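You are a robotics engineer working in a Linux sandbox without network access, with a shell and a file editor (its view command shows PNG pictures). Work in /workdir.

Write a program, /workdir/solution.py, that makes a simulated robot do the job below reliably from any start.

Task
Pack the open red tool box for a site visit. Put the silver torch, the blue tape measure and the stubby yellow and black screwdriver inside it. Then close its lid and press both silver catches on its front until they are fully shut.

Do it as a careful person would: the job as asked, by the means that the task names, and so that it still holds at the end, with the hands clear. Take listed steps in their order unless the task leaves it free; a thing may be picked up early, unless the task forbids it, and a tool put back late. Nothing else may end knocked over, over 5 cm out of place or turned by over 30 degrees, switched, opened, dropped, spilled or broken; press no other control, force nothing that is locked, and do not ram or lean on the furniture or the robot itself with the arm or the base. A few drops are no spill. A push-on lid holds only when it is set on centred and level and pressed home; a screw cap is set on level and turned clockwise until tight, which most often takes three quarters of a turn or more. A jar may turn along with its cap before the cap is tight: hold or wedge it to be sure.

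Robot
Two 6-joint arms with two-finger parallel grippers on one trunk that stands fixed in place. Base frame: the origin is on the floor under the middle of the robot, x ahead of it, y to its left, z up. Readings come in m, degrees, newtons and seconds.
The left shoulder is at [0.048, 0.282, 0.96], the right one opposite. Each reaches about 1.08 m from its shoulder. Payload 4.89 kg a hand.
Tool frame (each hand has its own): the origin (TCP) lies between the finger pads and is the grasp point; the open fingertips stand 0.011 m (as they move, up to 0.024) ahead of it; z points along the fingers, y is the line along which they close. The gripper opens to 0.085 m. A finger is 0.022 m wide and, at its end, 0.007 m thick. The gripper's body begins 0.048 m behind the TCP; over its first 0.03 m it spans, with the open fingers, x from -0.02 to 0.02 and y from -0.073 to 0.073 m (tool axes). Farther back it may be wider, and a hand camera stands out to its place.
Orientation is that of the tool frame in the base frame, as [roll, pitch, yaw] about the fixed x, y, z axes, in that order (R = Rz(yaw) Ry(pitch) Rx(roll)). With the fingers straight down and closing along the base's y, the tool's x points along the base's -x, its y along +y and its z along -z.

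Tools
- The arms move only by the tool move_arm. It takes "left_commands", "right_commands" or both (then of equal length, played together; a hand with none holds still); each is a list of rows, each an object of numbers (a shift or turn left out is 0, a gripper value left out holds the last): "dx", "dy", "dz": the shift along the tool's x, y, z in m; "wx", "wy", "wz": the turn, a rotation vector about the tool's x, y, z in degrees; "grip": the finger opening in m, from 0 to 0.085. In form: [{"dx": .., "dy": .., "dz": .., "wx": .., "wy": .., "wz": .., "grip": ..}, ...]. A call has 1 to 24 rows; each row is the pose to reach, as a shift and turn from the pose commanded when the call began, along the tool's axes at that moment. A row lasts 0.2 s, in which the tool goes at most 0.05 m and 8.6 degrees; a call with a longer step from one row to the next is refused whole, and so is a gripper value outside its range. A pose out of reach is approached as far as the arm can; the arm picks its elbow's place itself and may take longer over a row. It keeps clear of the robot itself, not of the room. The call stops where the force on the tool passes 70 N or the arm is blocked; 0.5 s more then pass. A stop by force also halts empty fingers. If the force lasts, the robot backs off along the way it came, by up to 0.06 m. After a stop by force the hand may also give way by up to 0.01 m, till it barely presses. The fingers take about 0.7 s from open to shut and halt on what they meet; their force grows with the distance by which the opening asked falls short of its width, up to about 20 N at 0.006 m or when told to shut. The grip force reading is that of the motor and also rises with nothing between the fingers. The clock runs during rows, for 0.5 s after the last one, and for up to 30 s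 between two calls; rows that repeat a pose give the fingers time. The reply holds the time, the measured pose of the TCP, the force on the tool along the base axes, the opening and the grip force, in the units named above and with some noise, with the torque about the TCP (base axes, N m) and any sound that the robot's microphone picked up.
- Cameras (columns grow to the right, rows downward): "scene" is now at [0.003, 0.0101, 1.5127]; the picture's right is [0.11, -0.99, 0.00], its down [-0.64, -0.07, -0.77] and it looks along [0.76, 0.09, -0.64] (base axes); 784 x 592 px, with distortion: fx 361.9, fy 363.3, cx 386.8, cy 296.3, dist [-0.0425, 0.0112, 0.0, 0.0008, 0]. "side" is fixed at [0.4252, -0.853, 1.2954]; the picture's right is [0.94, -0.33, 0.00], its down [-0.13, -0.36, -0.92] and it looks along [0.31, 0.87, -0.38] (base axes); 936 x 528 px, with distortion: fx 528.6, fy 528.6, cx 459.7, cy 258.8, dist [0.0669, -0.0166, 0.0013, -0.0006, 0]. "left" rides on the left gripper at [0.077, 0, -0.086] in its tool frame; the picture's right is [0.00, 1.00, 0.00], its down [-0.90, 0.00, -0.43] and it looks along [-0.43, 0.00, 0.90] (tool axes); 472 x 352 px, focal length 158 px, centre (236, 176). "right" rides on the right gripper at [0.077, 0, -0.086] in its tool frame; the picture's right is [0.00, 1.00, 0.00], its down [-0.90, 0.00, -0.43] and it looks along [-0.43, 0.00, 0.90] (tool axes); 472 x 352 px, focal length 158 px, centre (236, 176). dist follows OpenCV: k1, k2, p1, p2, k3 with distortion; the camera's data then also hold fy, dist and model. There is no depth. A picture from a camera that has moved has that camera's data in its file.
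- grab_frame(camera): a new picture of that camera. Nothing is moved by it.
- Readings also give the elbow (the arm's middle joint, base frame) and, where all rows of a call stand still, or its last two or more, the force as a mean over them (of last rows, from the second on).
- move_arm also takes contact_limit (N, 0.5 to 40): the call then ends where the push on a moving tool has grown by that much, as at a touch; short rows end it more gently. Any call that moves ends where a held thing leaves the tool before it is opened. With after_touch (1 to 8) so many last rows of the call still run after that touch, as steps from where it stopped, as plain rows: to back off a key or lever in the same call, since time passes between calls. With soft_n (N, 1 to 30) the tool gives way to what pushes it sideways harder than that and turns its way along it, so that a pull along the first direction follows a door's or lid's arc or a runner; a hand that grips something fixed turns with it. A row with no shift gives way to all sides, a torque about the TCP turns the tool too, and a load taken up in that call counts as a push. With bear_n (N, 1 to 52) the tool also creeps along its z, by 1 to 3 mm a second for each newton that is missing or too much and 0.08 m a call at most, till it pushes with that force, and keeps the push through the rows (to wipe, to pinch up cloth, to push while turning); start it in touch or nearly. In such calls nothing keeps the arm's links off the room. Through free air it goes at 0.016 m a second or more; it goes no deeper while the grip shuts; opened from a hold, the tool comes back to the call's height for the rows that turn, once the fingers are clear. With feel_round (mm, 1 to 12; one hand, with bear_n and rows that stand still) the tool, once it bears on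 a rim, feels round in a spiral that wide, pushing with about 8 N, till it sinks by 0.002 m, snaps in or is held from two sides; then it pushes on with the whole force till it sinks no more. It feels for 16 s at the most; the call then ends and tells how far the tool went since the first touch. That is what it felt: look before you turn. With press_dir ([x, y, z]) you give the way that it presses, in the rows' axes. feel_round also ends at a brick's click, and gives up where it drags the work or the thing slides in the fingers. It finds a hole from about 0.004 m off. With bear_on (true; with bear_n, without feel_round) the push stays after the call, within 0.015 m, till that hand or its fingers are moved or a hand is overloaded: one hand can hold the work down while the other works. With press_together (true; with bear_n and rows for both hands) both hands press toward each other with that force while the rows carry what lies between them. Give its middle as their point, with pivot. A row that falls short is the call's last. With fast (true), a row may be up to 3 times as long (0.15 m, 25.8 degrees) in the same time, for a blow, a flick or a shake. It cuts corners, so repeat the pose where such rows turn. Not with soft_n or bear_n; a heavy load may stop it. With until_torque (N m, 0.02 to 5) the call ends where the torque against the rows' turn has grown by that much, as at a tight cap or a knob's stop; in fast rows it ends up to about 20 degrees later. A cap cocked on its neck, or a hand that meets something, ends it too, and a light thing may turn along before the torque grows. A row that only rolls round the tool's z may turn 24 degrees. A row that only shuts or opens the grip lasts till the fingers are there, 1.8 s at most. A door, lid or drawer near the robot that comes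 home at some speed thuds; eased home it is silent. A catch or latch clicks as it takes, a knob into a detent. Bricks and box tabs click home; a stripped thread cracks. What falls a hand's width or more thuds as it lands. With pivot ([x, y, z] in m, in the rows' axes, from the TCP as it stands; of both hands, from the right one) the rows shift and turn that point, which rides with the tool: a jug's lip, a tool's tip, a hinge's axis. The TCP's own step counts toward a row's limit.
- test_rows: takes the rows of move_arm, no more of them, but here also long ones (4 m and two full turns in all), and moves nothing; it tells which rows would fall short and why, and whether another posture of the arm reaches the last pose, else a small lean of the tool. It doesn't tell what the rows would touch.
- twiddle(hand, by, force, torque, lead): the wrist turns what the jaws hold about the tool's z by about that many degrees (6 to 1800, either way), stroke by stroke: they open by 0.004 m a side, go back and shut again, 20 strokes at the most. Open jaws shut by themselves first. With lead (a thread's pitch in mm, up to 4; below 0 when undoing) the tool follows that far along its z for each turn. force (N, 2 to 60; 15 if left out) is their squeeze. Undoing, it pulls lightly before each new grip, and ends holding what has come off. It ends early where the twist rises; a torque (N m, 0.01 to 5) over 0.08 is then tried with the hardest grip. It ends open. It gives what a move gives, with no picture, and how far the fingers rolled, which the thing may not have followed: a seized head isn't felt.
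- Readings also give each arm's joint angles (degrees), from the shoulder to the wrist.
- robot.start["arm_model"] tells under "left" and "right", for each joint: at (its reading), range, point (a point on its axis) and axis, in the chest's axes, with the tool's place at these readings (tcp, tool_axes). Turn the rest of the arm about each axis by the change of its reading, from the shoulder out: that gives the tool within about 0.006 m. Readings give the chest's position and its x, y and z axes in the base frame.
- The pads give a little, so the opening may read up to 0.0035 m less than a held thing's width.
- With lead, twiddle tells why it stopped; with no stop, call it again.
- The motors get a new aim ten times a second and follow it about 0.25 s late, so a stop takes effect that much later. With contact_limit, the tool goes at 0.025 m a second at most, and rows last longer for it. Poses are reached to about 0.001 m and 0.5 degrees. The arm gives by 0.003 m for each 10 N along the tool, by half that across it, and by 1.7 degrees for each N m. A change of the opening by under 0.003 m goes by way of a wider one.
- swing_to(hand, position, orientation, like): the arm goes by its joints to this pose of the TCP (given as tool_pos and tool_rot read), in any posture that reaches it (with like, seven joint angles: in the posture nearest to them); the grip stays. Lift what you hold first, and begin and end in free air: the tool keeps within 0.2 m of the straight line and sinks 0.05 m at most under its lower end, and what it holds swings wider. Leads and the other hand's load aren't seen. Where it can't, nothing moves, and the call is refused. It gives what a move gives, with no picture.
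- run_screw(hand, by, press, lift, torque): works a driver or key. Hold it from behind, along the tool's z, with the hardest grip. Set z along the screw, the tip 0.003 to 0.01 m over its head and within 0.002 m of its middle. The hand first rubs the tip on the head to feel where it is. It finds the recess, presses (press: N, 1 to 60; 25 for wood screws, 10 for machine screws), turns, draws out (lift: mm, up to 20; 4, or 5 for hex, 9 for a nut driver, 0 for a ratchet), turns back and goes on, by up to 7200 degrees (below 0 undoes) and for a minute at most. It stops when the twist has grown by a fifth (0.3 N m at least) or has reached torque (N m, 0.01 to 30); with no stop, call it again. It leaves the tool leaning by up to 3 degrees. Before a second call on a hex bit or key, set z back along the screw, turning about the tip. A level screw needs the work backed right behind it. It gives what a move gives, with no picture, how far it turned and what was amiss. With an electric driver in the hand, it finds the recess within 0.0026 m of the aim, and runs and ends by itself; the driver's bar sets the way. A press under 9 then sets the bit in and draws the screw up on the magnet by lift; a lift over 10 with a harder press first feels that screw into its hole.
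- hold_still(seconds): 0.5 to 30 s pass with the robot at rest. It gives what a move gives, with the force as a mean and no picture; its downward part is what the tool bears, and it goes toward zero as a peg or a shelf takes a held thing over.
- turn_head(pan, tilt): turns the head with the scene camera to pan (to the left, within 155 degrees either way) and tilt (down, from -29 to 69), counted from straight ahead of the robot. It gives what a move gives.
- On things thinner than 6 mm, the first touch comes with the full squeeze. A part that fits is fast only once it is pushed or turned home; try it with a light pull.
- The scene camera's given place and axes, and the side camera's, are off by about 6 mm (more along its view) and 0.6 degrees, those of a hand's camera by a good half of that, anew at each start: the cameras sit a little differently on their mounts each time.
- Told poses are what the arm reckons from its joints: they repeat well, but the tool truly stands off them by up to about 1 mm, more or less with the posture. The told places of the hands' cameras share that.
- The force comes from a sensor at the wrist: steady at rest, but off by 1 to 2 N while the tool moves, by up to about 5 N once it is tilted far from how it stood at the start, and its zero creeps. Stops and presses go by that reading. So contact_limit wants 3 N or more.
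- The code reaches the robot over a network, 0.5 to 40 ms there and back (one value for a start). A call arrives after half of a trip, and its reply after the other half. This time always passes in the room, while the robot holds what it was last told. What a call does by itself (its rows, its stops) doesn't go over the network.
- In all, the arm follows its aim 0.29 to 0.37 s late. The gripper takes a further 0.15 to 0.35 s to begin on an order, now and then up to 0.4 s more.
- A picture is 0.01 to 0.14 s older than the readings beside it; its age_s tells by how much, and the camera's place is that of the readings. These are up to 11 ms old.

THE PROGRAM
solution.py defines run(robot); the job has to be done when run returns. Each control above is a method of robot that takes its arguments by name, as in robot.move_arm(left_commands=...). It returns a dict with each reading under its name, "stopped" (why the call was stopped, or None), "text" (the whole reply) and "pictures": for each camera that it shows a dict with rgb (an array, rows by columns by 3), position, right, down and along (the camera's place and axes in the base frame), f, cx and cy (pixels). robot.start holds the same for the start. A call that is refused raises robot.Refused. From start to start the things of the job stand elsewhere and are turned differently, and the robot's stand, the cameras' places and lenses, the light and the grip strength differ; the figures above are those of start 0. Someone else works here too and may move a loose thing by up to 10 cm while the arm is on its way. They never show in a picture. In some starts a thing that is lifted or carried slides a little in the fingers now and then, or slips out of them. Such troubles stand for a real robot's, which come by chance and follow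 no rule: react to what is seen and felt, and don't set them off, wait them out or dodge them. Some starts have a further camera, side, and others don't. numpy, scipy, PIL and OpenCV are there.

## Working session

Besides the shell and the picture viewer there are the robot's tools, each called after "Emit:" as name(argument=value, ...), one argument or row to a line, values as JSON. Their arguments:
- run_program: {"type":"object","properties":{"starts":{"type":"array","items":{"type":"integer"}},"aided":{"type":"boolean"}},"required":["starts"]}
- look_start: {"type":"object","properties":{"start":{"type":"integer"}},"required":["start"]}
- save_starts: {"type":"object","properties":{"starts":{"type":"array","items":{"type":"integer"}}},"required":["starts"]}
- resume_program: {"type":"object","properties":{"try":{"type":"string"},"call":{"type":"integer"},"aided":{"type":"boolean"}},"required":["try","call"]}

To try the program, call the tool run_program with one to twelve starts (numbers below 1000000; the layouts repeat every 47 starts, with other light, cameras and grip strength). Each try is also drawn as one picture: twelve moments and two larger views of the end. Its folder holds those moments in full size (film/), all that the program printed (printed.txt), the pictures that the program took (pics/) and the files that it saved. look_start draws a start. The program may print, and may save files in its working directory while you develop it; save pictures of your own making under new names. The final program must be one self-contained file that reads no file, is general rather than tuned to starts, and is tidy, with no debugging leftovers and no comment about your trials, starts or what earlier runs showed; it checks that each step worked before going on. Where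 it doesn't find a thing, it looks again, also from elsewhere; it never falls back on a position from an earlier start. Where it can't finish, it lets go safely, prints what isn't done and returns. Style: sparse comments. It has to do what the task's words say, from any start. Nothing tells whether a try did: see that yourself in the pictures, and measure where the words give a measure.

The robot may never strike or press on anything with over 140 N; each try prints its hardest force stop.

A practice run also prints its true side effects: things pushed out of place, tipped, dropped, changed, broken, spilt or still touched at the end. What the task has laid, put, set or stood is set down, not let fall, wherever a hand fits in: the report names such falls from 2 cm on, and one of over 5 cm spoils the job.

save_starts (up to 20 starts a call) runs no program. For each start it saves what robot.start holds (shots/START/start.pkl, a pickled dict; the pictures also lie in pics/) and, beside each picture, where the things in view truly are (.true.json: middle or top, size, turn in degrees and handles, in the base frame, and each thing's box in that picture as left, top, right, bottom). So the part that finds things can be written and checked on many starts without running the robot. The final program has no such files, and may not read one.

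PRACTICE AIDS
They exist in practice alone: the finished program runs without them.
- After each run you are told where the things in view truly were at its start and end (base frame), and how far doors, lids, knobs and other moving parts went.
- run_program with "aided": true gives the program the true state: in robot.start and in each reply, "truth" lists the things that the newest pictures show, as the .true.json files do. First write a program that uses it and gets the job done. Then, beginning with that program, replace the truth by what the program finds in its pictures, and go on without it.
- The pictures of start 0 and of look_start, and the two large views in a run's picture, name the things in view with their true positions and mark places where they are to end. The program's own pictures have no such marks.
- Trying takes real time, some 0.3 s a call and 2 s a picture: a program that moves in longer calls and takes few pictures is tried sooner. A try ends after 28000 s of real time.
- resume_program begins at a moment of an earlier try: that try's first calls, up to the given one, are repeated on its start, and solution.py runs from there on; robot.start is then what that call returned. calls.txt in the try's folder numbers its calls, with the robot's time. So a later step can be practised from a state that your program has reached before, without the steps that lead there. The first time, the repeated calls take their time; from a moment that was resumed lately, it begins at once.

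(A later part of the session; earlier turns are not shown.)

```bash
cd /workdir && ls && wc -l src/* && cat build.py && cat src/f_job.py
```

```text
build.py
dev.py
ed.py
g1.py
g2.py
lg.sh
lib.py
mont.py
old
par.sh
pics
runs
shots
solution.py
src
start0
sumlog.py
tab.py
tbare.py
tbox.py
tbox2.py
tbx.py
tcatch.py
tcatch2.py
tclose.py
tclut.py
tcrop.py
tcrop2.py
tdiag.py
tdiag2.py
tdiag3.py
tfeat.py
tfit.py
tfit2.py
tnear.py
tortho.py
tplan.py
troute.py
tshape.py
tshow.py
tstat.py
tstereo.py
tsurvey.py
v
  134 src/a_geom.py
  200 src/b_boxvis.py
   57 src/base0.py
   55 src/c2_bench.py
  175 src/c_things.py
  271 src/d_arm.py
   27 src/e1.py
   45 src/e2.py
   38 src/e3.py
  230 src/e_plans.py
  392 src/f_job.py
    7 src/z_catch.py
   60 src/z_dev.py
   16 src/z_fault.py
   11 src/z_stub.py
 1718 total
import sys
parts=['a_geom','b_boxvis','c_things','c2_bench','d_arm','e_plans','f_job']
def src(extra=()): return ''.join(open(f'/workdir/src/{n}.py').read() for n in parts+['z_'+e for e in extra])
if __name__=='__main__':
    s=src(sys.argv[1:]); compile(s,'solution.py','exec'); open('/workdir/solution.py','w').write(s); print(len(s.splitlines()),'lines')
# ---------------------------------------------------------------- the job

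Choice = namedtuple("Choice", "cost plan arm")


class Job:
    def __init__(self, robot):
        self.robot = robot
        self.arms = [Arm(robot, "left"), Arm(robot, "right")]
        self.mounts = Mounts()
        self.rng = np.random.default_rng(0)
        self.box = None
        self.edge = None
        self.things = {}
        self.clutter = np.zeros((0, 3))
        self.doubtful_blocks = []
        self.packed = set()
        self.shut_catches = set()

    def other(self, arm):
        return self.arms[arm is self.arms[0]]

    def unpacked(self):
        return [name for name in SHAPES if name not in self.packed]

    def not_done(self):
        left = [f"pack the {name}" for name in self.unpacked()]
        left += ["close the lid"] * (self.box is None or self.box.lid > 0)
        return left + [f"shut catch {i + 1}" for i, y in enumerate(ToolBox.CATCHES) if y not in self.shut_catches]

    # Moving about

    def thing_blocks(self, without=()):
        return [block for name, thing in self.things.items() if name not in without for block in thing.blocks()]

    def room(self, arm, without=(), **parts):
        idle = self.other(arm)
        blocks = [Block(*idle.links(idle.rest)[:2], (-0.08, -0.08, -0.32), (0.11, 0.08, 0.025))]
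        blocks += self.thing_blocks(without) + self.doubtful_blocks + (self.box.solids(**parts) if self.box else [])
        return Room(blocks, self.clutter)

    def move(self, arm, posture):
        arm.travel(arm.route(arm.posture, posture, arm.hand(), self.room(arm), self.rng))

    def park(self, arm):
        if np.abs(arm.posture - arm.rest).max() > 3:
            self.move(arm, arm.rest)

    def reach(self, arm, pose):
        self.park(self.other(arm))
        self.move(arm, arm.solve(*pose)[0])

    def choice(self, planner):
        return min((Choice(*planner(arm), arm) for arm in self.arms), key=lambda choice: choice.cost)

    def best_plan(self, what, planner):
        cost, plan, arm = self.choice(planner)
        if cost >= Arm.BARRED:
            raise Trouble(f"found no safe way to {what}")
        return arm, plan

    # Looking

    def view(self, camera):
        picture = self.robot.grab_frame(camera=camera)["pictures"][camera]
        return View(camera, picture, self.mounts, np.vstack([arm.body() for arm in self.arms]))

    def sights(self, views):
        return [Colours(view, self.box) for view in views]

    def wide_views(self):
        for arm in self.arms:
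            self.park(arm)
        return [self.view(camera) for camera in CAMERAS]

    def close_views(self, target):
        arm, poses = self.best_plan("look there", lambda arm: plan_vantage(arm, self.room(arm), target, self.rng))
        self.reach(arm, poses[0])
        if arm.gap < 0.08:
            arm.grip(0.085)
        views = [self.view(arm.side)]
        for pose in poses[1:]:
            arm.go(*pose, settle=1)
            views.append(self.view(arm.side))
        return views

    def find_box(self, views):
        """Brings the box's pose up to date. True if it has moved."""
        before = self.box
        lid, facing = (before.lid, before.pose[2]) if before else (ToolBox.LID_OPEN, 0)
        value, box = search_box(views, lid, facing)
        if value < 0.4 or (before and red_match(views)(before) > value - 0.1):
            box = before
        if box is None:
            raise Trouble("the tool box is not in sight")
        self.box = fit_box(views, box, self.mounts) or box
        for name in self.packed:
            shape, spot, yaw = self.things[name]
            self.things[name] = Thing(shape, self.box.to_world(before.to_local(spot)), yaw + self.box.pose[2] - before.pose[2])
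        return before is None or np.abs((self.box.pose - before.pose) / (0.008, 0.008, 2.5)).max() > 1

    def check_box(self, arm):
        if self.find_box([self.view("scene"), self.view(arm.side)]):
            raise BoxMoved("the tool box has moved")

    def look_at(self, target):
        """Takes in what lies round the target from close by. Gives the names of the things seen there."""
        views = self.close_views(target)
        self.find_box(views + [self.view("scene")])
        sights, raised, seen = self.sights(views), raised_points(views), set()
        for name in SHAPES if self.box.lid else ():
            known_elsewhere = name in self.things and np.abs(self.things[name].spot - target)[:2].max() > 0.2
            needed = 1.5 * SURE if known_elsewhere else SURE
            found = [thing for value, thing in find_things(sights, name, target[:2] - 0.2, target[:2] + 0.2)
                     if value > needed and (self.box.holds(thing.spot) or thing.stands_out(raised))]
            if found and (name not in self.packed or self.box.holds(found[0].spot)):
                self.things[name] = found[0]
                seen.add(name)
        elsewhere = np.linalg.norm(self.clutter[:, :2] - target[:2], axis=1) > 0.1
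        points = np.vstack([self.clutter[elsewhere], raised])
        points = points[Room(self.box.red_parts() + self.box.solids() + self.thing_blocks()).distance(points) > 0.02]
        points = np.unique(points, axis=0)
        self.clutter = points[cKDTree(points).query_ball_point(points, 0.02, return_length=True) >= 12]
        return seen

    def survey(self, attempt=0):
        """Notes the likeliest place of each thing not yet known, and gives all likely spots."""
        if attempt:
            self.robot.turn_head(pan=(0, 30, -30)[attempt % 3], tilt=45)
        views = self.wide_views()
        self.find_box(views)
        self.edge = self.edge or bench_edge(views[0])
        sights, spots = self.sights(views), {}
        for name in self.unpacked():
            found = [fit for some in (sights, sights[:1]) for fit in find_things(some, name, (self.edge, -0.7), (1, 0.7))]
            spots[name] = [thing.spot for value, thing in found if value > SURE / 2]
            if found and found[0][0] > SURE:
                self.things.setdefault(name, found[0][1])
        return spots

    def leads(self, name):
        if name in self.things:
            yield self.things.pop(name).spot
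        spots = self.survey()[name]
        self.things.pop(name, None)
        yield from spots
        yield self.box.origin
        for x, y in grid((self.edge + 0.1, self.edge + 0.33), (0, 0.28, -0.28, 0.55, -0.55)):
            yield np.array([x, y, BENCH])

    def seek(self, name):
        tried = []
        for spot in self.leads(name):
            if any(np.linalg.norm(spot - other) < 0.08 for other in tried[1:]):
                continue
            tried.append(spot)
            try:
                if name in self.look_at(spot):
                    if np.linalg.norm(self.things[name].spot - spot) < 0.06 or name in self.look_at(self.things[name].spot):
                        return self.things[name]
                    del self.things[name]
            except Trouble as trouble:
                print(trouble)
        raise Trouble(f"the {name} is nowhere to be seen")

    # Packing

    def transfer_options(self, thing, play, without):
        """Into the box if that is easy; else also to a spot on the bench for the other arm."""
        site = site_in_box(self.box, thing.shape)
        rooms = {arm: self.room(arm, without) for arm in self.arms}
        nearer, farther = sorted(self.arms, key=lambda arm: np.linalg.norm(arm.base - thing.spot))
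        for arm in (nearer, farther):
            cost, plan = plan_transfer(arm, thing, site, rooms[arm], self.rng, play)
            yield cost, arm, plan
            if cost < 7:
                return
        bare = bare_bench(self.sights(self.wide_views()), self.edge)
        halfway = site_on_bench(farther, thing.shape, rooms[farther], bare)
        first, plan = plan_transfer(nearer, thing, halfway, rooms[nearer], self.rng, play)
        second, _ = plan_transfer(farther, plan.placed, site, rooms[farther], self.rng, play)
        yield first + second + 5, nearer, plan

    def choose_transfer(self, thing, bold):
        """If bold, the fingers may brush against the other things that are still to be packed."""
        name = thing.shape.name
        for play, without in [(0.028, [name]), (0.016, [name])] + [(0.016, self.unpacked())] * bold:
            cost, arm, plan = min(self.transfer_options(thing, play, without), key=lambda option: option[0])
            if cost < Arm.BARRED:
                return arm, plan
        raise Trouble(f"found no safe way to move the {name}")

    def glance(self, arm, thing, spread):
        """The thing as the hand's camera shows it now, near where it was, or None."""
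        spot = thing.spot[:2]
        found = find_things(self.sights([self.view(arm.side)]), thing.shape.name, spot - spread, spot + spread)
        return found[0][1] if found and found[0][0] > 0.75 * SURE else None

    def pick_up(self, arm, thing, plan, bold):
        name = thing.shape.name
        arm.grip(plan.gap)
        self.reach(arm, plan.above)
        now = self.glance(arm, thing, 0.03)
        shift = (now.hold() - thing.hold()) @ turn(UP, thing.yaw) if now else np.ones(3)
        if not bold and (abs(shift[0]) > 0.02 or abs(shift[1]) > 0.009 or abs(sin(now.yaw - thing.yaw)) > 0.3):
            raise Trouble(f"the {name} has moved")
        if not arm.venture([plan.grasp], step=0.005, contact_limit=6):
            raise Trouble(f"the fingers met something above the {name}")
        arm.grip(0)
        if abs(arm.gap - thing.shape.width) > 0.008:
            arm.grip(plan.gap)
            arm.go(*plan.above)
            raise Trouble(f"the grip missed the {name}")
        arm.load = plan.load

    def set_down(self, arm, over, place):
        tcp, axes = place
        rise = (over[0] - tcp) / (over[0] - tcp)[2]
        if arm.holding and arm.go(tcp + 0.025 * rise, axes, step=0.01, contact_limit=7):
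            arm.go(tcp - 0.01 * rise, axes, step=0.0025, contact_limit=5)
        if arm.holding and 0.008 < arm.pose[0][2] - tcp[2] < 0.06:
            arm.go(tcp, axes, step=0.0025, contact_limit=8)
        if not arm.holding or arm.pose[0][2] - tcp[2] > 0.035:
            arm.go(*over, step=0.02)
            raise Trouble("the load met something on its way down" if arm.holding else "the load slipped out")
        arm.release()
        arm.go(*over, step=0.03, settle=1)

    def let_go(self, arm):
        """Lowers what the hand still holds till it rests on something, and opens."""
        tcp, axes = arm.pose
        if arm.holding:
            arm.go(tcp + (BENCH + 0.015 - tcp[2]) * UP, axes, step=0.005, contact_limit=5)
            arm.release()
            arm.go(tcp, axes)
        arm.load = NO_BALLS

    def transfer(self, thing, bold):
        name = thing.shape.name
        arm, plan = self.choose_transfer(thing, bold)

        def way(start, goal):
            balls = np.vstack([hand_balls(thing.shape.width), plan.load])
            return arm.route(arm.solve(*start)[0], arm.solve(*goal)[0], balls, self.room(arm, [name]), self.rng, self.edge + 0.06)
        outward = way(plan.above, plan.over)
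        self.pick_up(arm, thing, plan, bold)
        try:
            if not arm.go(*plan.above, step=0.02) or not arm.holding:
                raise Trouble("the load slipped out")
            arm.travel(outward, 0.03)
            self.check_box(arm)
            self.set_down(arm, plan.over, plan.place)
        except Trouble:
            arm.grip(0)
            if arm.holding:
                arm.travel(way(arm.pose, plan.above), 0.03)
                self.set_down(arm, plan.above, plan.grasp)
            raise
        finally:
            self.let_go(arm)
            self.things[name] = thing._replace(spot=np.append(arm.pose[0][:2], BENCH))
        self.things[name] = self.glance(arm, plan.placed, 0.06) or plan.placed

    def pack(self):
        setbacks = dict.fromkeys(SHAPES, 0)
        while self.unpacked():
            name = min(self.unpacked(), key=lambda name: setbacks[name] // 2)
            if setbacks[name] >= 8:
                raise Trouble(f"gave up on the {name}")
            try:
                thing = self.seek(name)
                if not self.box.holds(thing.spot):
                    self.transfer(thing, bold=setbacks[name] >= 3)
                if self.box.holds(self.things[name].spot):
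                    self.packed.add(name)
                setbacks[name] += 0.4
            except Trouble as trouble:
                print(trouble)
                setbacks[name] += 1 if name in self.things else 4

    def check_contents(self):
        """Strikes from the packed things those that turn up outside the box."""
        seen = self.look_at(self.box.origin)
        for name in SHAPES:
            if name not in seen:
                laid = self.things[name]
                self.packed.remove(name)
                try:
                    self.seek(name)
                except Trouble:
                    print(f"the {name} was set down in the box, but can't be seen there")
                    self.things[name] = laid
                if self.box.holds(self.things[name].spot):
                    self.packed.add(name)

    # Closing

    def close_lid(self, attempt):
        if attempt:
            self.look_at(self.box.origin)
        arm, plan = self.best_plan("close the lid", lambda arm: plan_lid(arm, self.box, self.room(arm, lid=False), self.rng))
        arm.grip(plan.gap + 0.02)
        self.reach(arm, plan.ready)
        self.check_box(arm)
        if not arm.venture(plan.swing[:1], step=0.005, contact_limit=5):
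            raise Trouble("the fingers met the lid")
        arm.grip(plan.gap)
        if not arm.venture(plan.swing[1:]):
            arm.go(*plan.ready)
            raise Trouble("the lid did not swing freely")
        arm.follow(plan.land, contact_limit=6)
        arm.go(*plan.leave, step=0.01)
        shut = ToolBox(self.box.pose, 0)
        self.doubtful_blocks = shut.lid_solids()
        self.box = max((shut, self.box), key=red_match(self.wide_views()))
        self.doubtful_blocks = []
        if self.box.lid:
            raise Trouble("the lid is still open")

    def raise_catch(self, arm, plan):
        arm.grip(PINCH_OPEN)
        self.reach(arm, plan.ready)
        self.check_box(arm)
        if not arm.venture(plan.arc[:1], step=0.005, contact_limit=5):
            raise Trouble("the fingers met something above the catch")
        # Shutting slowly with a yielding wrist centres the hand on the lever.
        arm.send([{"grip": float(gap)} for gap in np.linspace(PINCH_OPEN, plan.gap, 8)[1:].repeat(2)], soft_n=2)
        shift = (arm.pose[0] - plan.arc[0][0]) @ self.box.axes[:, 1] * self.box.axes[:, 1]
        arm.follow([(tcp + shift, axes) for tcp, axes in plan.arc[1:]], step=0.004, contact_limit=12)
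        arm.grip(PINCH_OPEN)
        arm.go(*plan.ready, step=0.02)

    def press_catch(self, arm, plan, depth):
        arm.grip(0)
        self.reach(arm, plan.ready)
        self.check_box(arm)
        if arm.venture(plan.lift, step=0.005, contact_limit=5):
            arm.go(plan.home[0] - depth * self.box.axes[:, 0], plan.home[1], step=0.001, contact_limit=6)
            arm.follow(plan.leave, step=0.02)

    def shut_catch(self, y, attempt):
        """Where the fingers have no room under the lever, it is first raised from above."""
        self.look_at(self.box.to_world((0.17, y, 0.03)))

        def choose(planner, *arguments):
            return self.choice(lambda arm: planner(arm, self.box, y, self.room(arm, skip_catch=y), self.rng, *arguments))
        side, handicap = ((0, 0), (0, 30), (50, 0), (-50, 0))[attempt]
        press = choose(plan_press, ToolBox.CATCH_OPEN, side)
        pinch, higher = choose(plan_pinch), choose(plan_press, RAISED + 6, side)
        raise_first = pinch.cost + higher.cost + 2 < min(press.cost + handicap, Arm.BARRED)
        if press.cost >= Arm.BARRED and not raise_first:
            raise Trouble("found no safe way to shut a catch")
        for arm in self.arms:
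            arm.heard = ""
        if raise_first:
            self.raise_catch(pinch.arm, pinch.plan)
            press = higher
        self.press_catch(press.arm, press.plan, 0.003 + 0.002 * attempt)
        if not any("click" in arm.heard for arm in self.arms):
            raise Trouble("the catch did not click")
        self.shut_catches.add(y)

    def persist(self, step, *arguments):
        setbacks = 0
        while setbacks < 4:
            try:
                step(*arguments, int(setbacks))
                return True
            except Trouble as trouble:
                print(trouble)
                setbacks += 0.3 if isinstance(trouble, BoxMoved) else 1
        return False

    def do(self):
        if not self.persist(self.survey):
            return
        self.pack()
        self.check_contents()
        self.pack()
        if self.persist(self.close_lid):
            for y in ToolBox.CATCHES:
                self.persist(self.shut_catch, y)


def run(robot):
    job = Job(robot)
    for step in (job.do, *(functools.partial(job.park, arm) for arm in job.arms)):
        try:
            step()
        except (Trouble, robot.Refused) as trouble:
            print(trouble)
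    print("Not done: " + ", ".join(job.not_done()) if job.not_done() else "Done.")
```

```bash
cd /workdir && cat src/e_plans.py
```

```text
# ---------------------------------------------------------------- planning the hand's poses

def vantage(rows, target):
    """Three poses a little apart from which the hand's camera sees the target."""
    lean_x, lean_y, spin, distance = rows.T
    sight = turn(AHEAD, lean_x) @ turn(LEFT, lean_y) @ turn(UP, spin) @ FINGERS_DOWN
    axes = (sight @ turn(LEFT, 13))[:, None]
    eye = target - distance[:, None] * sight[..., 2]
    return eye[:, None] + apply(axes, np.array([(-0.03, 0, 0), (0.015, 0.032, 0), (0.015, -0.032, 0)]) - HAND_CAMERA), axes


def plan_vantage(arm, room, target, rng, distance=0.34):
    spin_now = arm.posture[5]

    def cost(rows):
        tcp, axes = vantage(rows, target)
        eye = tcp[:, :1] + apply(axes, HAND_CAMERA)
        sight = eye + (target - eye) * np.linspace(0, 0.7, 12)[:, None]
        hidden = np.maximum(0.05 - room.distance(sight).min(1), 0) / 0.01
        turned = (arm.solve(tcp, axes)[0][:, 0, 5] - spin_now) / 120
        return (arm.strain(tcp, axes, hand_balls(0.085), room, 0.04, 0.02) + hidden + turned ** 2
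                + (rows[:, 0] ** 2 + rows[:, 1] ** 2) / 400 + (rows[:, 3] - distance) / 0.05)
    value, row = cheapest(cost, (-40, -40, -180, distance), (40, 40, 180, distance + 0.12), rng, 300)
    tcp, axes = vantage(row[None], target)
    return value + np.linalg.norm(target - arm.base) / 0.1, [(p, axes[0, 0]) for p in tcp[0]]


Transfer = namedtuple("Transfer", "gap load above grasp over place placed")
# Where a thing may be set down: within half of origin along axes, at cost(spots, yaws), coming from depth above.
Site = namedtuple("Site", "origin axes half depth cost")


def tilted(yaw, roll, pitch):
    return turn(UP, yaw) @ turn(AHEAD, roll) @ turn(LEFT, pitch) @ FINGERS_DOWN


def site_in_box(box, shape):
    """The torch belongs in the middle and each small thing at one end, so that the hand has room for all."""
    lane = {TAPE.name: -0.13, TORCH.name: 0, DRIVER.name: 0.13}[shape.name] * math.copysign(1, box.axes[1, 1])
    return Site(box.origin + box.SHEET * UP, box.axes, (0.05, 0.16), 0.165,
                lambda spots, yaws: np.log1p(((box.to_local(spots)[:, 1] - lane) / 0.03) ** 2) * 2)


def site_on_bench(taker, shape, room, bare):
    """Bare bench from which the other arm can take the thing."""
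    hand, balls = hand_balls(shape.width + 0.026), np.array(shape.balls)

    def cost(spots, yaws):
        tcp = (spots + turn(UP, yaws) @ shape.hold)[:, None] + np.outer((0.01, 0.1, 0.25), UP)
        taking = np.min([taker.strain(tcp, tilted(yaws + flip, 0, 0)[:, None], hand, room, 0.04, 0.015)
                         for flip in (0, 180)], axis=0)
        around = (bare(spots[:, None] + apply(turn(UP, yaws)[:, None], balls[:, :3])) - balls[:, 3]).min(1)
        return taking + (np.maximum(0.05 - around, 0) / 0.015) ** 2 + taker.BARRED * (around < 0.012)
    return Site(np.array([0.72, 0, BENCH]), np.eye(3), (0.2, 0.4), 0.1, cost)


def plan_transfer(arm, thing, site, room, rng, play):
    """Chooses the grasp together with the place, so that the thing is set down about level."""
    shape = thing.shape
    gap, release = min(shape.width + play, 0.085), shape.width + RELEASE
    balls = np.array(shape.balls)

    def lay_out(rows, flip):
        pitch, roll, x, y, yaw, place_roll, skew, lean, shift = rows.T
        hold = shape.hold + np.outer(np.maximum(shift, 0), np.subtract(shape.spare, shape.hold))
        axes = tilted(thing.yaw + flip, roll, pitch)
        down = np.abs(axes[:, 2])
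        lowest = np.max([down @ (0.011, g / 2 + 0.007, fingertip(g)) for g in (gap, shape.width)], axis=0)
        ahead = np.maximum((lowest + 0.004 - hold[:, 2]) / down[:, 2], 0.004)[:, None]
        grasp = thing.spot + hold @ turn(UP, thing.yaw).T - ahead * axes[..., 2]
        in_hand = np.swapaxes(turn(UP, flip) @ tilted(0, 0, pitch), 1, 2)
        load = np.tile(balls, (len(rows), 1, 1))
        load[..., :3] = apply(in_hand[:, None], balls[:, :3] - hold[:, None]) + (ahead * UP)[:, None]
        place_axes = tilted(yaw + flip, place_roll, pitch + skew)
        spot = site.origin + np.column_stack([x, y]) @ site.axes[:, :2].T
        place = spot + apply(turn(UP, yaw), hold) - ahead * place_axes[..., 2]
        rise = UP - lean[:, None] * place_axes[..., 2] * (1, 1, 0)
        return ahead[:, 0], Transfer(gap, load, grasp - 0.085 * axes[..., 2], (grasp, axes),
                                     place + site.depth * rise, (place, place_axes), (spot, yaw))

    def cost(rows, flip):
        ahead, plan = lay_out(rows, flip)
        total = ((rows[:, [0, 1, 5, 6]] / (30, 12, 15, 7)) ** 2).sum(1) + 8 * np.maximum(rows[:, 8], 0)
        for (tcp, axes), top, count, opening in ((plan.grasp, plan.above, 3, gap), (plan.place, plan.over, 6, release)):
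            load = np.repeat(plan.load[:, None], count, axis=1)
            if top is plan.above:
                load[..., 3] -= np.array([[0.04], [0.012], [0]])  # It may lie against something to begin with.
            hand = np.concatenate([np.tile(hand_balls(opening), (len(rows), count, 1, 1)), load], 2)
            total += arm.strain(np.linspace(tcp, top, count, axis=1), axes[:, None], hand, room)
        return total + site.cost(*plan.placed) + arm.BARRED * (ahead > fingertip(shape.width) - 0.005)

    span = np.array([50, shape.roll, *site.half, 200, shape.roll, 12])
    low, high = (*-span, -0.5, -1), (*span, 1.5, 1)
    value, row, flip = min(((*cheapest(lambda rows: cost(rows, flip), low, high, rng, 900), flip) for flip in (0, 180)),
                           key=lambda found: found[0])
    plan = lay_out(row[None], flip)[1]
    (grasp, axes), (place, place_axes), (spot, yaw) = ([v[0] for v in pair] for pair in (plan.grasp, plan.place, plan.placed))
    return value, Transfer(gap, plan.load[0], (plan.above[0], axes), (grasp, axes), (plan.over[0], place_axes),
                           (place, place_axes), Thing(shape, spot, yaw))


def lid_poses(rows, angles, box, flip):
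    """Poses that keep the lid's tab between the open fingers, resting on the lower one, and the play left.

    The tool's slope against the lid grows on the way down, so that at last only the tab is borne
    and no finger lies between lid and rim.
    """
    first_slope, first_side, last_side, gap = rows.T[..., None]
    done = np.clip((box.LID_OPEN - angles) / (box.LID_OPEN - 12), 0, 1)
    slope, side = first_slope + (40 - first_slope) * done, first_side + (last_side - first_side) * done
    back, across, upward = np.moveaxis(turn(UP, side) @ turn(LEFT, -slope), -1, 0)
    axes = frame(-back, flip * upward)
    (edge, _, tab_under), (tab_end, tab_side, tab_top) = box.TAB
    half = gap[..., None] / 2 * upward
    deeper = 0.014 * np.clip((38 - np.abs(slope)) / 15, 0, 1)
    tips = np.stack([edge + 0.005 - deeper + 0.011 * np.abs(sin(side)) - np.abs(half[..., 0]),
                     0.012 * sin(side) + np.sign(slope) * half[..., 1], np.zeros(side.shape)], -1)
    pad = grid(np.linspace(0, 0.036, 13), (-0.011, 0, 0.011)) @ np.stack([back, across], -2)

    def room_left(sign, slab, tab):
        x, y, z = np.moveaxis((tips + sign * half)[..., None, :] + pad, -1, 0)
        face = np.where(x < edge, slab, np.where((x < tab_end) & (np.abs(y) < tab_side), tab, -sign))
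        return (sign * (z - face)).min(-1)
    under, above = room_left(-1, box.SLAB[0][2], tab_under), room_left(1, box.SLAB[1][2], tab_top)
    tcp = tips + under[..., None] * UP + fingertip(gap)[..., None] * back
    hinge, lid_axes = box.lid_frame(angles)
    return hinge + apply(lid_axes, tcp), lid_axes @ axes, under + above


LidPlan = namedtuple("LidPlan", "gap ready swing land leave")


def plan_lid(arm, box, room, rng):
    """The room is given without the lid."""
    lid_room = Room(box.lid_solids())
    outward, _, behind = box.lid_frame(box.lid)[1].T

    def path(rows, angles, flip):
        tcp, axes, play = lid_poses(rows, angles, box, flip)
        tcp[:, 0] -= play[:, :1] / 2 * behind
        ready = tcp[:, :1] + 0.045 * outward
        leave = tcp[:, -1:] + 0.03 * box.axes[:, 0] - 0.05 * axes[:, -1:, :, 2]
        return np.concatenate([ready, tcp, leave], 1), axes[:, [0, *range(len(angles)), -1]], play

    def cost(rows, flip):
        angles = np.linspace(box.lid, 0, 9)
        tcp, axes, play = path(rows, angles, flip)
        hand = hand_balls(0.07, pads=False)
        hinge, lid_axes = box.lid_frame(angles)
        unturn = box.lid_frame(box.lid)[1] @ np.swapaxes(lid_axes, 1, 2)
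        points = (tcp[:, 1:-1, None] - hinge + hand[:, :3] @ np.swapaxes(axes[:, 1:-1], -1, -2))
        clear = (lid_room.distance(hinge + apply(unturn[:, None], points)) - hand[:, 3]).min((1, 2))
        least = play.min(1)
        return (arm.strain(tcp, axes, hand, room, 0.015, 0.003) + (((rows[:, :3] - (10, 0, 0)) / (35, 45, 60)) ** 2).sum(1)
                + ((least - 0.016) / 0.006) ** 2 + (np.maximum(0.008 - clear, 0) / 0.004) ** 2
                + arm.BARRED * ((least < 0.006) | (clear < 0)))

    value, row, flip = min(((*cheapest(lambda rows: cost(rows, flip), (-55, -65, -95, 0.045), (40, 65, 95, 0.078), rng, 300),
                             flip) for flip in (1, -1)), key=lambda found: found[0])
    landing = np.arange(6, -1.3, -0.4)
    swing = np.concatenate([np.arange(box.lid, 60, -2.0), np.arange(min(box.lid, 60), 7, -3.0)])
    tcp, axes, _ = path(row[None], np.concatenate([swing, landing]), flip)
    poses = list(zip(tcp[0], axes[0]))
    return value, LidPlan(row[3], poses[0], poses[1:1 + len(swing)], poses[1 + len(swing):-1], poses[-1])


PinchPlan = namedtuple("PinchPlan", "gap ready arc")
PINCH_OPEN = 0.064
RAISED = 32


def plan_pinch(arm, box, catch, room, rng):
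    """The fingers pinch the hanging lever from above and turn it up; the hand turns along as far as it can."""
    angles = np.linspace(box.CATCH_OPEN, RAISED, 6)

    def path(rows, flip):
        tilt, roll, lag = rows.T[..., None]
        upward = (turn(LEFT, tilt + (1 - lag) * (angles - angles[0])) @ turn(AHEAD, roll))[..., 2]
        arc = box.on_catch(catch, angles, box.LEVER_END) + (0.011 - 0.016 * np.abs(sin(roll)))[..., None] * upward
        points = np.concatenate([arc[:, :1] + 0.07 * upward[:, :1], arc], 1)
        return box.to_world(points), box.axes @ frame(-upward[:, [0, *range(len(angles))]], flip * LEFT)

    def cost(rows, flip):
        return (arm.strain(*path(rows, flip), hand_balls(PINCH_OPEN), room, 0.012, 0)
                + (((rows - (10, 0, 0)) / (35, 7, 0.7)) ** 2).sum(1))

    value, row, flip = min(((*cheapest(lambda rows: cost(rows, flip), (-25, -22, 0), (55, 22, 1), rng, 120), flip)
                            for flip in (1, -1)), key=lambda found: found[0])
    poses = list(zip(*(part[0] for part in path(row[None], flip))))
    return value, PinchPlan(0.0315 + 0.016 * abs(sin(row[1])), poses[0], poses[1:])


PressPlan = namedtuple("PressPlan", "ready lift home leave")


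def plan_press(arm, box, catch, room, rng, angle, best_side):
    """The shut fingers slope in under the thumb tab, lift it from that angle along its arc, then press the lever home."""
    angles, clutter = np.linspace(angle + 12, 25, 6), Room([], room.clutter + 0.02 * UP)
    finger = np.array([(x, y, z) for z in np.linspace(-0.012, 0.024, 19) for x in (-0.011, 0.011)
                       for y in np.multiply((-1, 1), 0.014 if z < 0.017 else 0.007)])

    def path(rows, face):
        tilt, side = rows.T
        sloped = turn(UP, side) @ turn(LEFT, tilt) @ FINGERS_DOWN
        axes = sloped @ turn(UP, face)
        touch = sloped @ (0.013 if face % 180 else 0.011, 0, 0.007) - 0.014 * sin(side)[:, None] * LEFT
        lift = box.on_catch(catch, angles, box.THUMB_TAB) - touch[:, None]
        x, y, _ = np.moveaxis(lift[:, -1:] + finger @ np.swapaxes(axes, 1, 2), -1, 0)
        foremost = np.where(np.abs(y - catch) < 0.017, x, 1).min(1)
        home = lift[:, -1] - (foremost - box.CATCH_FACE)[:, None] * AHEAD + 0.003 * UP
        beside = lift[:, 0] - 0.035 * unit(axes[..., 2] * (1, 1, 0)) + 0.008 * AHEAD
        ready, leave = beside + 0.06 * UP, home + 0.02 * AHEAD - 0.012 * axes[..., 2]
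        points = np.concatenate([np.stack([ready, beside], 1), lift, np.stack([home, leave, leave - 0.06 * axes[..., 2]], 1)], 1)
        return box.to_world(points), (box.axes @ axes)[:, None]

    def cost(rows, face):
        tcp, axes = path(rows, face)
        clear = clutter.distance(tcp[:, :, None] + finger[-4:] @ np.swapaxes(axes, -1, -2)).min((1, 2))
        clear = np.minimum(clear, clutter.distance(tcp).min(1) - 0.013)
        return (arm.strain(tcp, axes, hand_balls(0, pads=False), room, 0.015, 0.002)
                + (np.maximum(0.015 - clear, 0) / 0.004) ** 2
                + (((rows - (52, best_side)) / (12, 55)) ** 2).sum(1) + 0.5 * (face % 180 > 0))

    value, row, face = min(((*cheapest(lambda rows: cost(rows, face), (35, -115), (68, 115), rng, 120), face)
                            for face in (0, 90, 180, 270)), key=lambda found: found[0])
    tcp, axes = path(row[None], face)
    poses = [(p, axes[0, 0]) for p in tcp[0]]
    return value, PressPlan(poses[0], poses[1:-3], poses[-3], poses[-2:])
```

```bash
cd /workdir && cat src/c_things.py src/c2_bench.py
```

```text
# ---------------------------------------------------------------- the loose things

def round_part(z, *profile):
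    """Corners of a body that is round about x, from pairs of x and radius."""
    return np.array([(x, r * cos(a), z + r * sin(a)) for x, r in profile for a in range(0, 360, 30)])


def reel(near, far, radius):
    return round_part(0.034, (near, radius), (far, radius))[:, [1, 0, 2]]


# In a thing's own frame x runs along it and z up from the bench.
# hold: where it is best gripped; spare: how far the grip may shift for want of room; width: between the fingers;
# roll: how far the hand may lean round x; balls: rows of x, y, z, radius that enclose it;
# parts: its colours, each with the corners of a convex body.
Shape = namedtuple("Shape", "name height hold spare width roll balls parts")
TORCH = Shape("torch", 0.04, (0, 0, 0.018), (-0.05, 0, 0.016), 0.029, 22,
              [(x * end, 0, z, r) for end in (-1, 1)
               for x, z, r in ((0.012, 0.017, 0.018), (0.037, 0.02, 0.022), (0.066, 0.022, 0.026))],
              [("silver", round_part(0.018, (-0.083, 0.013), (0.025, 0.014))),
               ("silver", round_part(0.022, (0.025, 0.014), (0.045, 0.021), (0.083, 0.021)))])
TAPE = Shape("tape measure", 0.067, (0, 0, 0.04), (0, 0, 0.058), 0.032, 8,
             [(x, 0, z, 0.026) for x in (-0.017, 0.017) for z in (0.02, 0.047)],
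             [("dark", np.vstack([reel(-0.016, 0.016, 0.033), grid((-0.03, 0.03), (-0.014, 0.014), [0.002])])),
              ("blue", reel(-0.018, -0.016, 0.022)), ("blue", reel(0.016, 0.018, 0.022)),
              ("blue", np.array([(x, y, z) for x, z in ((0.013, 0.066), (0.028, 0.056)) for y in (-0.008, 0.008)]))])
TAPE_FLAT = Shape("tape measure", 0.036, (0, 0, 0.018), (0, 0, 0.026), 0.067, 8,
                  [(x, y, 0.02, 0.026) for x in (-0.017, 0.017) for y in (-0.014, 0.014)],
                  [(colour, corners[:, [0, 2, 1]] + (0, -0.034, 0.018)) for colour, corners in TAPE.parts])
DRIVER = Shape("screwdriver", 0.033, (-0.023, 0, 0.0165), (-0.033, 0, 0.0165), 0.035, 22,
               [(-0.031, 0, 0.017, 0.02), (-0.012, 0, 0.017, 0.02), (0.018, 0, 0.017, 0.008), (0.041, 0, 0.017, 0.008)],
               [("yellow", round_part(0.017, (-0.047, 0.009), (-0.043, 0.015), (-0.038, 0.017))),
                ("dark", round_part(0.017, (-0.038, 0.017), (-0.024, 0.017), (-0.007, 0.013))),
                ("yellow", round_part(0.016, (-0.007, 0.013), (0.004, 0.013))),
                ("dark", round_part(0.013, (0.025, 0.003), (0.045, 0.003)))])
SHAPES = {TORCH.name: [TORCH], TAPE.name: [TAPE, TAPE_FLAT], DRIVER.name: [DRIVER]}
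SURE = 0.33


class Thing(namedtuple("Thing", "shape spot yaw")):
    def blocks(self):
        return [Block(self.spot, turn(UP, self.yaw), corners.min(0), corners.max(0)) for _, corners in self.shape.parts]

    def hold(self):
        return self.spot + turn(UP, self.yaw) @ self.shape.hold

    def stands_out(self, raised):
        """Whether raised points were found all along it."""
        local = (raised - self.spot) @ turn(UP, self.yaw)
        return np.mean([np.sum(np.linalg.norm(local - middle, axis=1) < radius) > 5
                        for *middle, radius in self.shape.balls if radius > 0.01]) > 0.7


def plan_view(low, high, cell, z):
    """A grid of points at height z; rows run along x and columns along y."""
    x, y = np.meshgrid(np.arange(low[0], high[0], cell), np.arange(low[1], high[1], cell), indexing="ij")
    return np.stack([x, y, np.full(x.shape, z)], -1)


def disc(radius):
    return cv2.getStructuringElement(cv2.MORPH_ELLIPSE, (2 * round(radius) + 1,) * 2)


def blur(image, sigma):
    return cv2.GaussianBlur(image, (0, 0), sigma)


def ramp(values, zero, one):
    return np.clip((values - zero) / (one - zero), 0, 1)


class Colours:
    """How far each pixel of a view shows each colour, and whether what lies low there is in sight."""

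    def __init__(self, view, box):
        self.view = view
        rgb = blur(view.rgb, 0.6) + 1
        r, g, b = cv2.split(rgb)
        grey = ramp(b / g, 0.7, 0.85) * ramp(g / r, 0.55, 0.7) * ramp(r / b, 0.6, 0.75) * ramp(g, 30, 55) * view.open
        in_box = cv2.erode(view.cover([box.red_parts()[0].corners()]), disc(3))
        bench = cv2.erode(grey, disc(2)) * (1 - in_box) * (g / 150) ** 2
        centimetre = np.clip(0.01 * view.focal[0] / (view.place()[0][2] - BENCH), 5.5, 10)
        window = (round(12 * centimetre),) * 2
        level = cv2.blur(bench * g, window) / (cv2.blur(bench, window) + 1e-3)
        shine = blur(cv2.dilate(grey * ramp(g / (level + 1), 1.08, 1.25), disc(1.3 * centimetre)), 1)
        mean = (blur(g * grey, 0.3 * centimetre) + 0.1) / (blur(grey, 0.3 * centimetre) + 1e-3)
        rough = blur(np.abs(np.log(g / mean)) * cv2.erode(grey, disc(1)), 0.2 * centimetre)
        steel = np.where(in_box > 0, ramp(g / r, 0.45, 0.7) * ramp(b / g, 0.7, 0.85) * ramp(g, 60, 100),
                         shine * ramp(rough, 0.018, 0.06))
        white = (np.tensordot(bench, rgb) + 150 * 2000) / (bench.sum() + 2000)
        r, g, b = cv2.split(rgb / white)
        blue = ramp((b - r) / (r + 0.3), 0.12, 0.35)
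        lowest = (-np.inf, -np.inf, BENCH + 0.02)
        seen = view.open * (1 - view.cover(np.maximum(part.corners(), lowest) for part in box.solids()))
        self.maps = {"silver": seen * steel * (1 - blue), "blue": seen * blue, "seen": seen,
                     "bare": seen * grey * (1 - steel) * (1 - in_box) * ramp(g, 0.55, 0.7),
                     "dark": seen * (1 - view.red) * (1 - blue) * ramp(np.maximum(r, g), 0.75, 0.45) * ramp(b / r, 0.5, 0.7),
                     "yellow": seen * ramp(b / g, 0.8, 0.6) * ramp(g / r, 0.66, 0.8) * ramp(g, 0.3, 0.45)}

    def at(self, points):
        pixels = self.view.project(points)
        return {key: sample(image, pixels) for key, image in self.maps.items()}


def stencils(thing, eye, points, cell):
    """For each of the thing's colours, masks of where a plan view from eye shows it and of what lies round that."""
    axes, corner = turn(UP, thing.yaw), points[0, 0]
    names = sorted({colour for colour, _ in thing.shape.parts})
    parts = [(colour, corners @ axes.T + thing.spot - eye) for colour, corners in thing.shape.parts]
    labels = np.zeros(points.shape[:2], np.uint8)
    for colour, rays in sorted(parts, key=lambda part: -np.linalg.norm(part[1].max(0) + part[1].min(0))):
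        flat = (eye + rays * (corner[2] - eye[2]) / rays[:, 2:] - corner)[:, 1::-1] / cell
        cv2.fillConvexPoly(labels, cv2.convexHull((flat * 16).astype(np.int32)), 1 + names.index(colour), shift=4)
    near = cv2.dilate(labels, disc(0.009 / cell)) > 0
    return [(colour, np.float32(labels == i), np.float32(near & (labels != i))) for i, colour in enumerate(names, 1)]


def likeness(sums, areas):
    """Colour within the stencils less colour round them. sums: by colour, within or round, showing it or in sight."""
    sums = np.asarray(sums)
    shares = [(within[0] / np.maximum(within[1], 0.7 * area), around[0] / (around[1] + 1))
              for (within, around), area in zip(sums, areas)]
    return np.prod([np.maximum(a - b, 0) for a, b in shares], axis=0) ** (1 / len(areas))


def fit_thing(sights, thing, cell=0.0015):
    """The best fit near the thing, with its likeness."""
    shape = thing.shape
    reach = max(np.abs(corners).max() for _, corners in shape.parts) + 0.04
    points = plan_view(thing.hold() - reach, thing.hold() + reach, cell, BENCH + shape.height / 2)
    plans = [(sight.view.place()[0], sight.at(points)) for sight in sights]

    def placed(pose):
        return Thing(shape, np.append(pose[:2] - (turn(UP, pose[2]) @ shape.hold)[:2], BENCH), pose[2])

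    def score(pose):
        sums = 0
        for eye, maps in plans:
            masks = stencils(placed(pose), eye, points, cell)
            sums += np.array([[[np.vdot(mask, maps[key]) for key in (colour, "seen")] for mask in pair]
                              for colour, *pair in masks])
        return likeness(sums, [within.sum() + 1 for _, within, _ in masks])
    flips = range(0, 360, 60 if shape.name == TAPE.name else 180)
    rough = [climb(score, (*thing.hold()[:2], thing.yaw + flip), (0.004, 0.004, 12), 2) for flip in flips]
    value, pose = climb(score, max(rough, key=lambda fit: fit[0])[1], (0.001, 0.001, 3), 2)
    return value, placed(pose)


def find_things(sights, name, low, high, count=3, cell=0.004):
    """The likeliest poses of the thing between the corners low and high, each with its likeness, best first."""
    found, border = [], 25
    eye = np.mean([sight.view.place()[0] for sight in sights], axis=0)
    slant = eye - np.append(np.add(low, high) / 2, BENCH)
    for shape in SHAPES[name]:
        points = plan_view(np.subtract(low, border * cell), np.add(high, border * cell), cell, BENCH + shape.height / 2)
        each = [sight.at(points) for sight in sights]
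        maps = {key: sum(one[key] for one in each) for key in each[0]}
        patch = points[:2 * border + 1, :2 * border + 1]
        middle = np.append(patch[border, border, :2], BENCH)
        scores, yaws = [], range(0, 360, 15)
        for yaw in yaws:
            masks = stencils(Thing(shape, middle, yaw), middle + slant, patch, cell)
            sums = [[[cv2.matchTemplate(maps[key], mask, cv2.TM_CCORR) for key in (colour, "seen")] for mask in pair]
                    for colour, *pair in masks]
            scores.append(likeness(sums, [within.sum() + 1 for _, within, _ in masks]))
        scores = np.array(scores)
        for _ in range(count):
            k, i, j = np.unravel_index(scores.argmax(), scores.shape)
            if scores[k, i, j] < 0.1:
                break
            scores[:, max(i - 12, 0):i + 13, max(j - 12, 0):j + 13] = 0
            found.append(fit_thing(sights, Thing(shape, np.append(points[i + border, j + border, :2], BENCH), yaws[k])))
    return sorted(found, key=lambda fit: -fit[0])


# ---------------------------------------------------------------- the bench and what else stands on it

def bench_edge(view):
    """The x at which the light bench top begins."""
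    points = plan_view((0.35, -0.7), (0.8, 0.7), 0.004, BENCH)
    level = np.percentile(sample(view.rgb, view.project(points))[..., 2], 60, axis=1)
    return points[8 + np.argmax(np.convolve(level, np.repeat((1, -1), 8), "valid")), 0, 0]


def stereo_points(view, others):
    """Where the view's textured pixels lie, found by laying the other pictures over it at height after height."""
    def detail(v):
        fine = cv2.GaussianBlur(np.sqrt(v.rgb), (0, 0), 0.8)
        return np.clip(fine - cv2.GaussianBlur(fine, (0, 0), 2.5), -0.6, 0.6)

    def energy(image):
        return cv2.GaussianBlur(cv2.transform(image * image, np.ones((1, 3))), (9, 9), 2)

    heights = view.place()[0][2] - 1 / np.arange(0.8, 8, 0.06)
    corners = np.float32(view.centre + grid((-30, 30), (-70, -10)))
    mine, size = detail(view), view.size.tolist()
    texture = energy(mine)
    chosen = np.nonzero((texture > 0.03) & (view.open > 0))
    costs = np.zeros((len(heights), len(chosen[0])), np.float32)
    for other in others:
        theirs = detail(other) + 3 * (1 - other.open[..., None])
        for cost, z in zip(costs, heights):
            warp = cv2.getPerspectiveTransform(np.float32(other.project(view.on_level(corners, z))), corners)
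            unlike = energy(cv2.warpPerspective(theirs, warp, size, borderValue=(3, 3, 3)) - mine)
            cost += np.minimum(unlike[chosen] / texture[chosen], 1)
    best, least = costs.argmin(0), costs.min(0)
    rival = np.where(np.abs(np.arange(len(heights))[:, None] - best) > 5, costs, np.inf).min(0)
    sure = (least < 1.15) & (rival > least + 0.5)
    return view.on_level(np.column_stack(chosen[::-1])[sure], heights[best[sure]])


def raised_points(views, cell=0.006):
    """Points that two of the pictures agree to stand above the bench."""
    clouds = [stereo_points(view, [v for v in views if v is not view]) for view in views]
    eye = views[0].place()[0]
    clouds = [c[(c[:, 2] > BENCH + 0.014) & (np.linalg.norm(c - eye, axis=1) < 0.55)] for c in clouds]
    points = np.vstack([a[cKDTree(b).query(a, k=[8], distance_upper_bound=0.006)[0][:, 0] < 1]
                        for a, b in itertools.permutations(clouds, 2)])
    return np.unique(np.round(points / cell), axis=0) * cell


def bare_bench(sights, edge, cell=0.004):
    """Gives a function that tells how far points lie inside the bench that some view shows bare."""
    low = np.array([edge + 0.015, -0.55])
    points = plan_view(low, (1.05, 0.55), cell, BENCH)
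    bare = cv2.medianBlur(np.uint8(np.max([sight.at(points)["bare"] for sight in sights], axis=0) > 0.5), 5)
    depth = cell * cv2.distanceTransform(np.pad(bare[1:-1, 1:-1], 1), cv2.DIST_L2, 5)
    return lambda spots: sample(depth, (spots[..., :2] - low)[..., ::-1] / cell)
```

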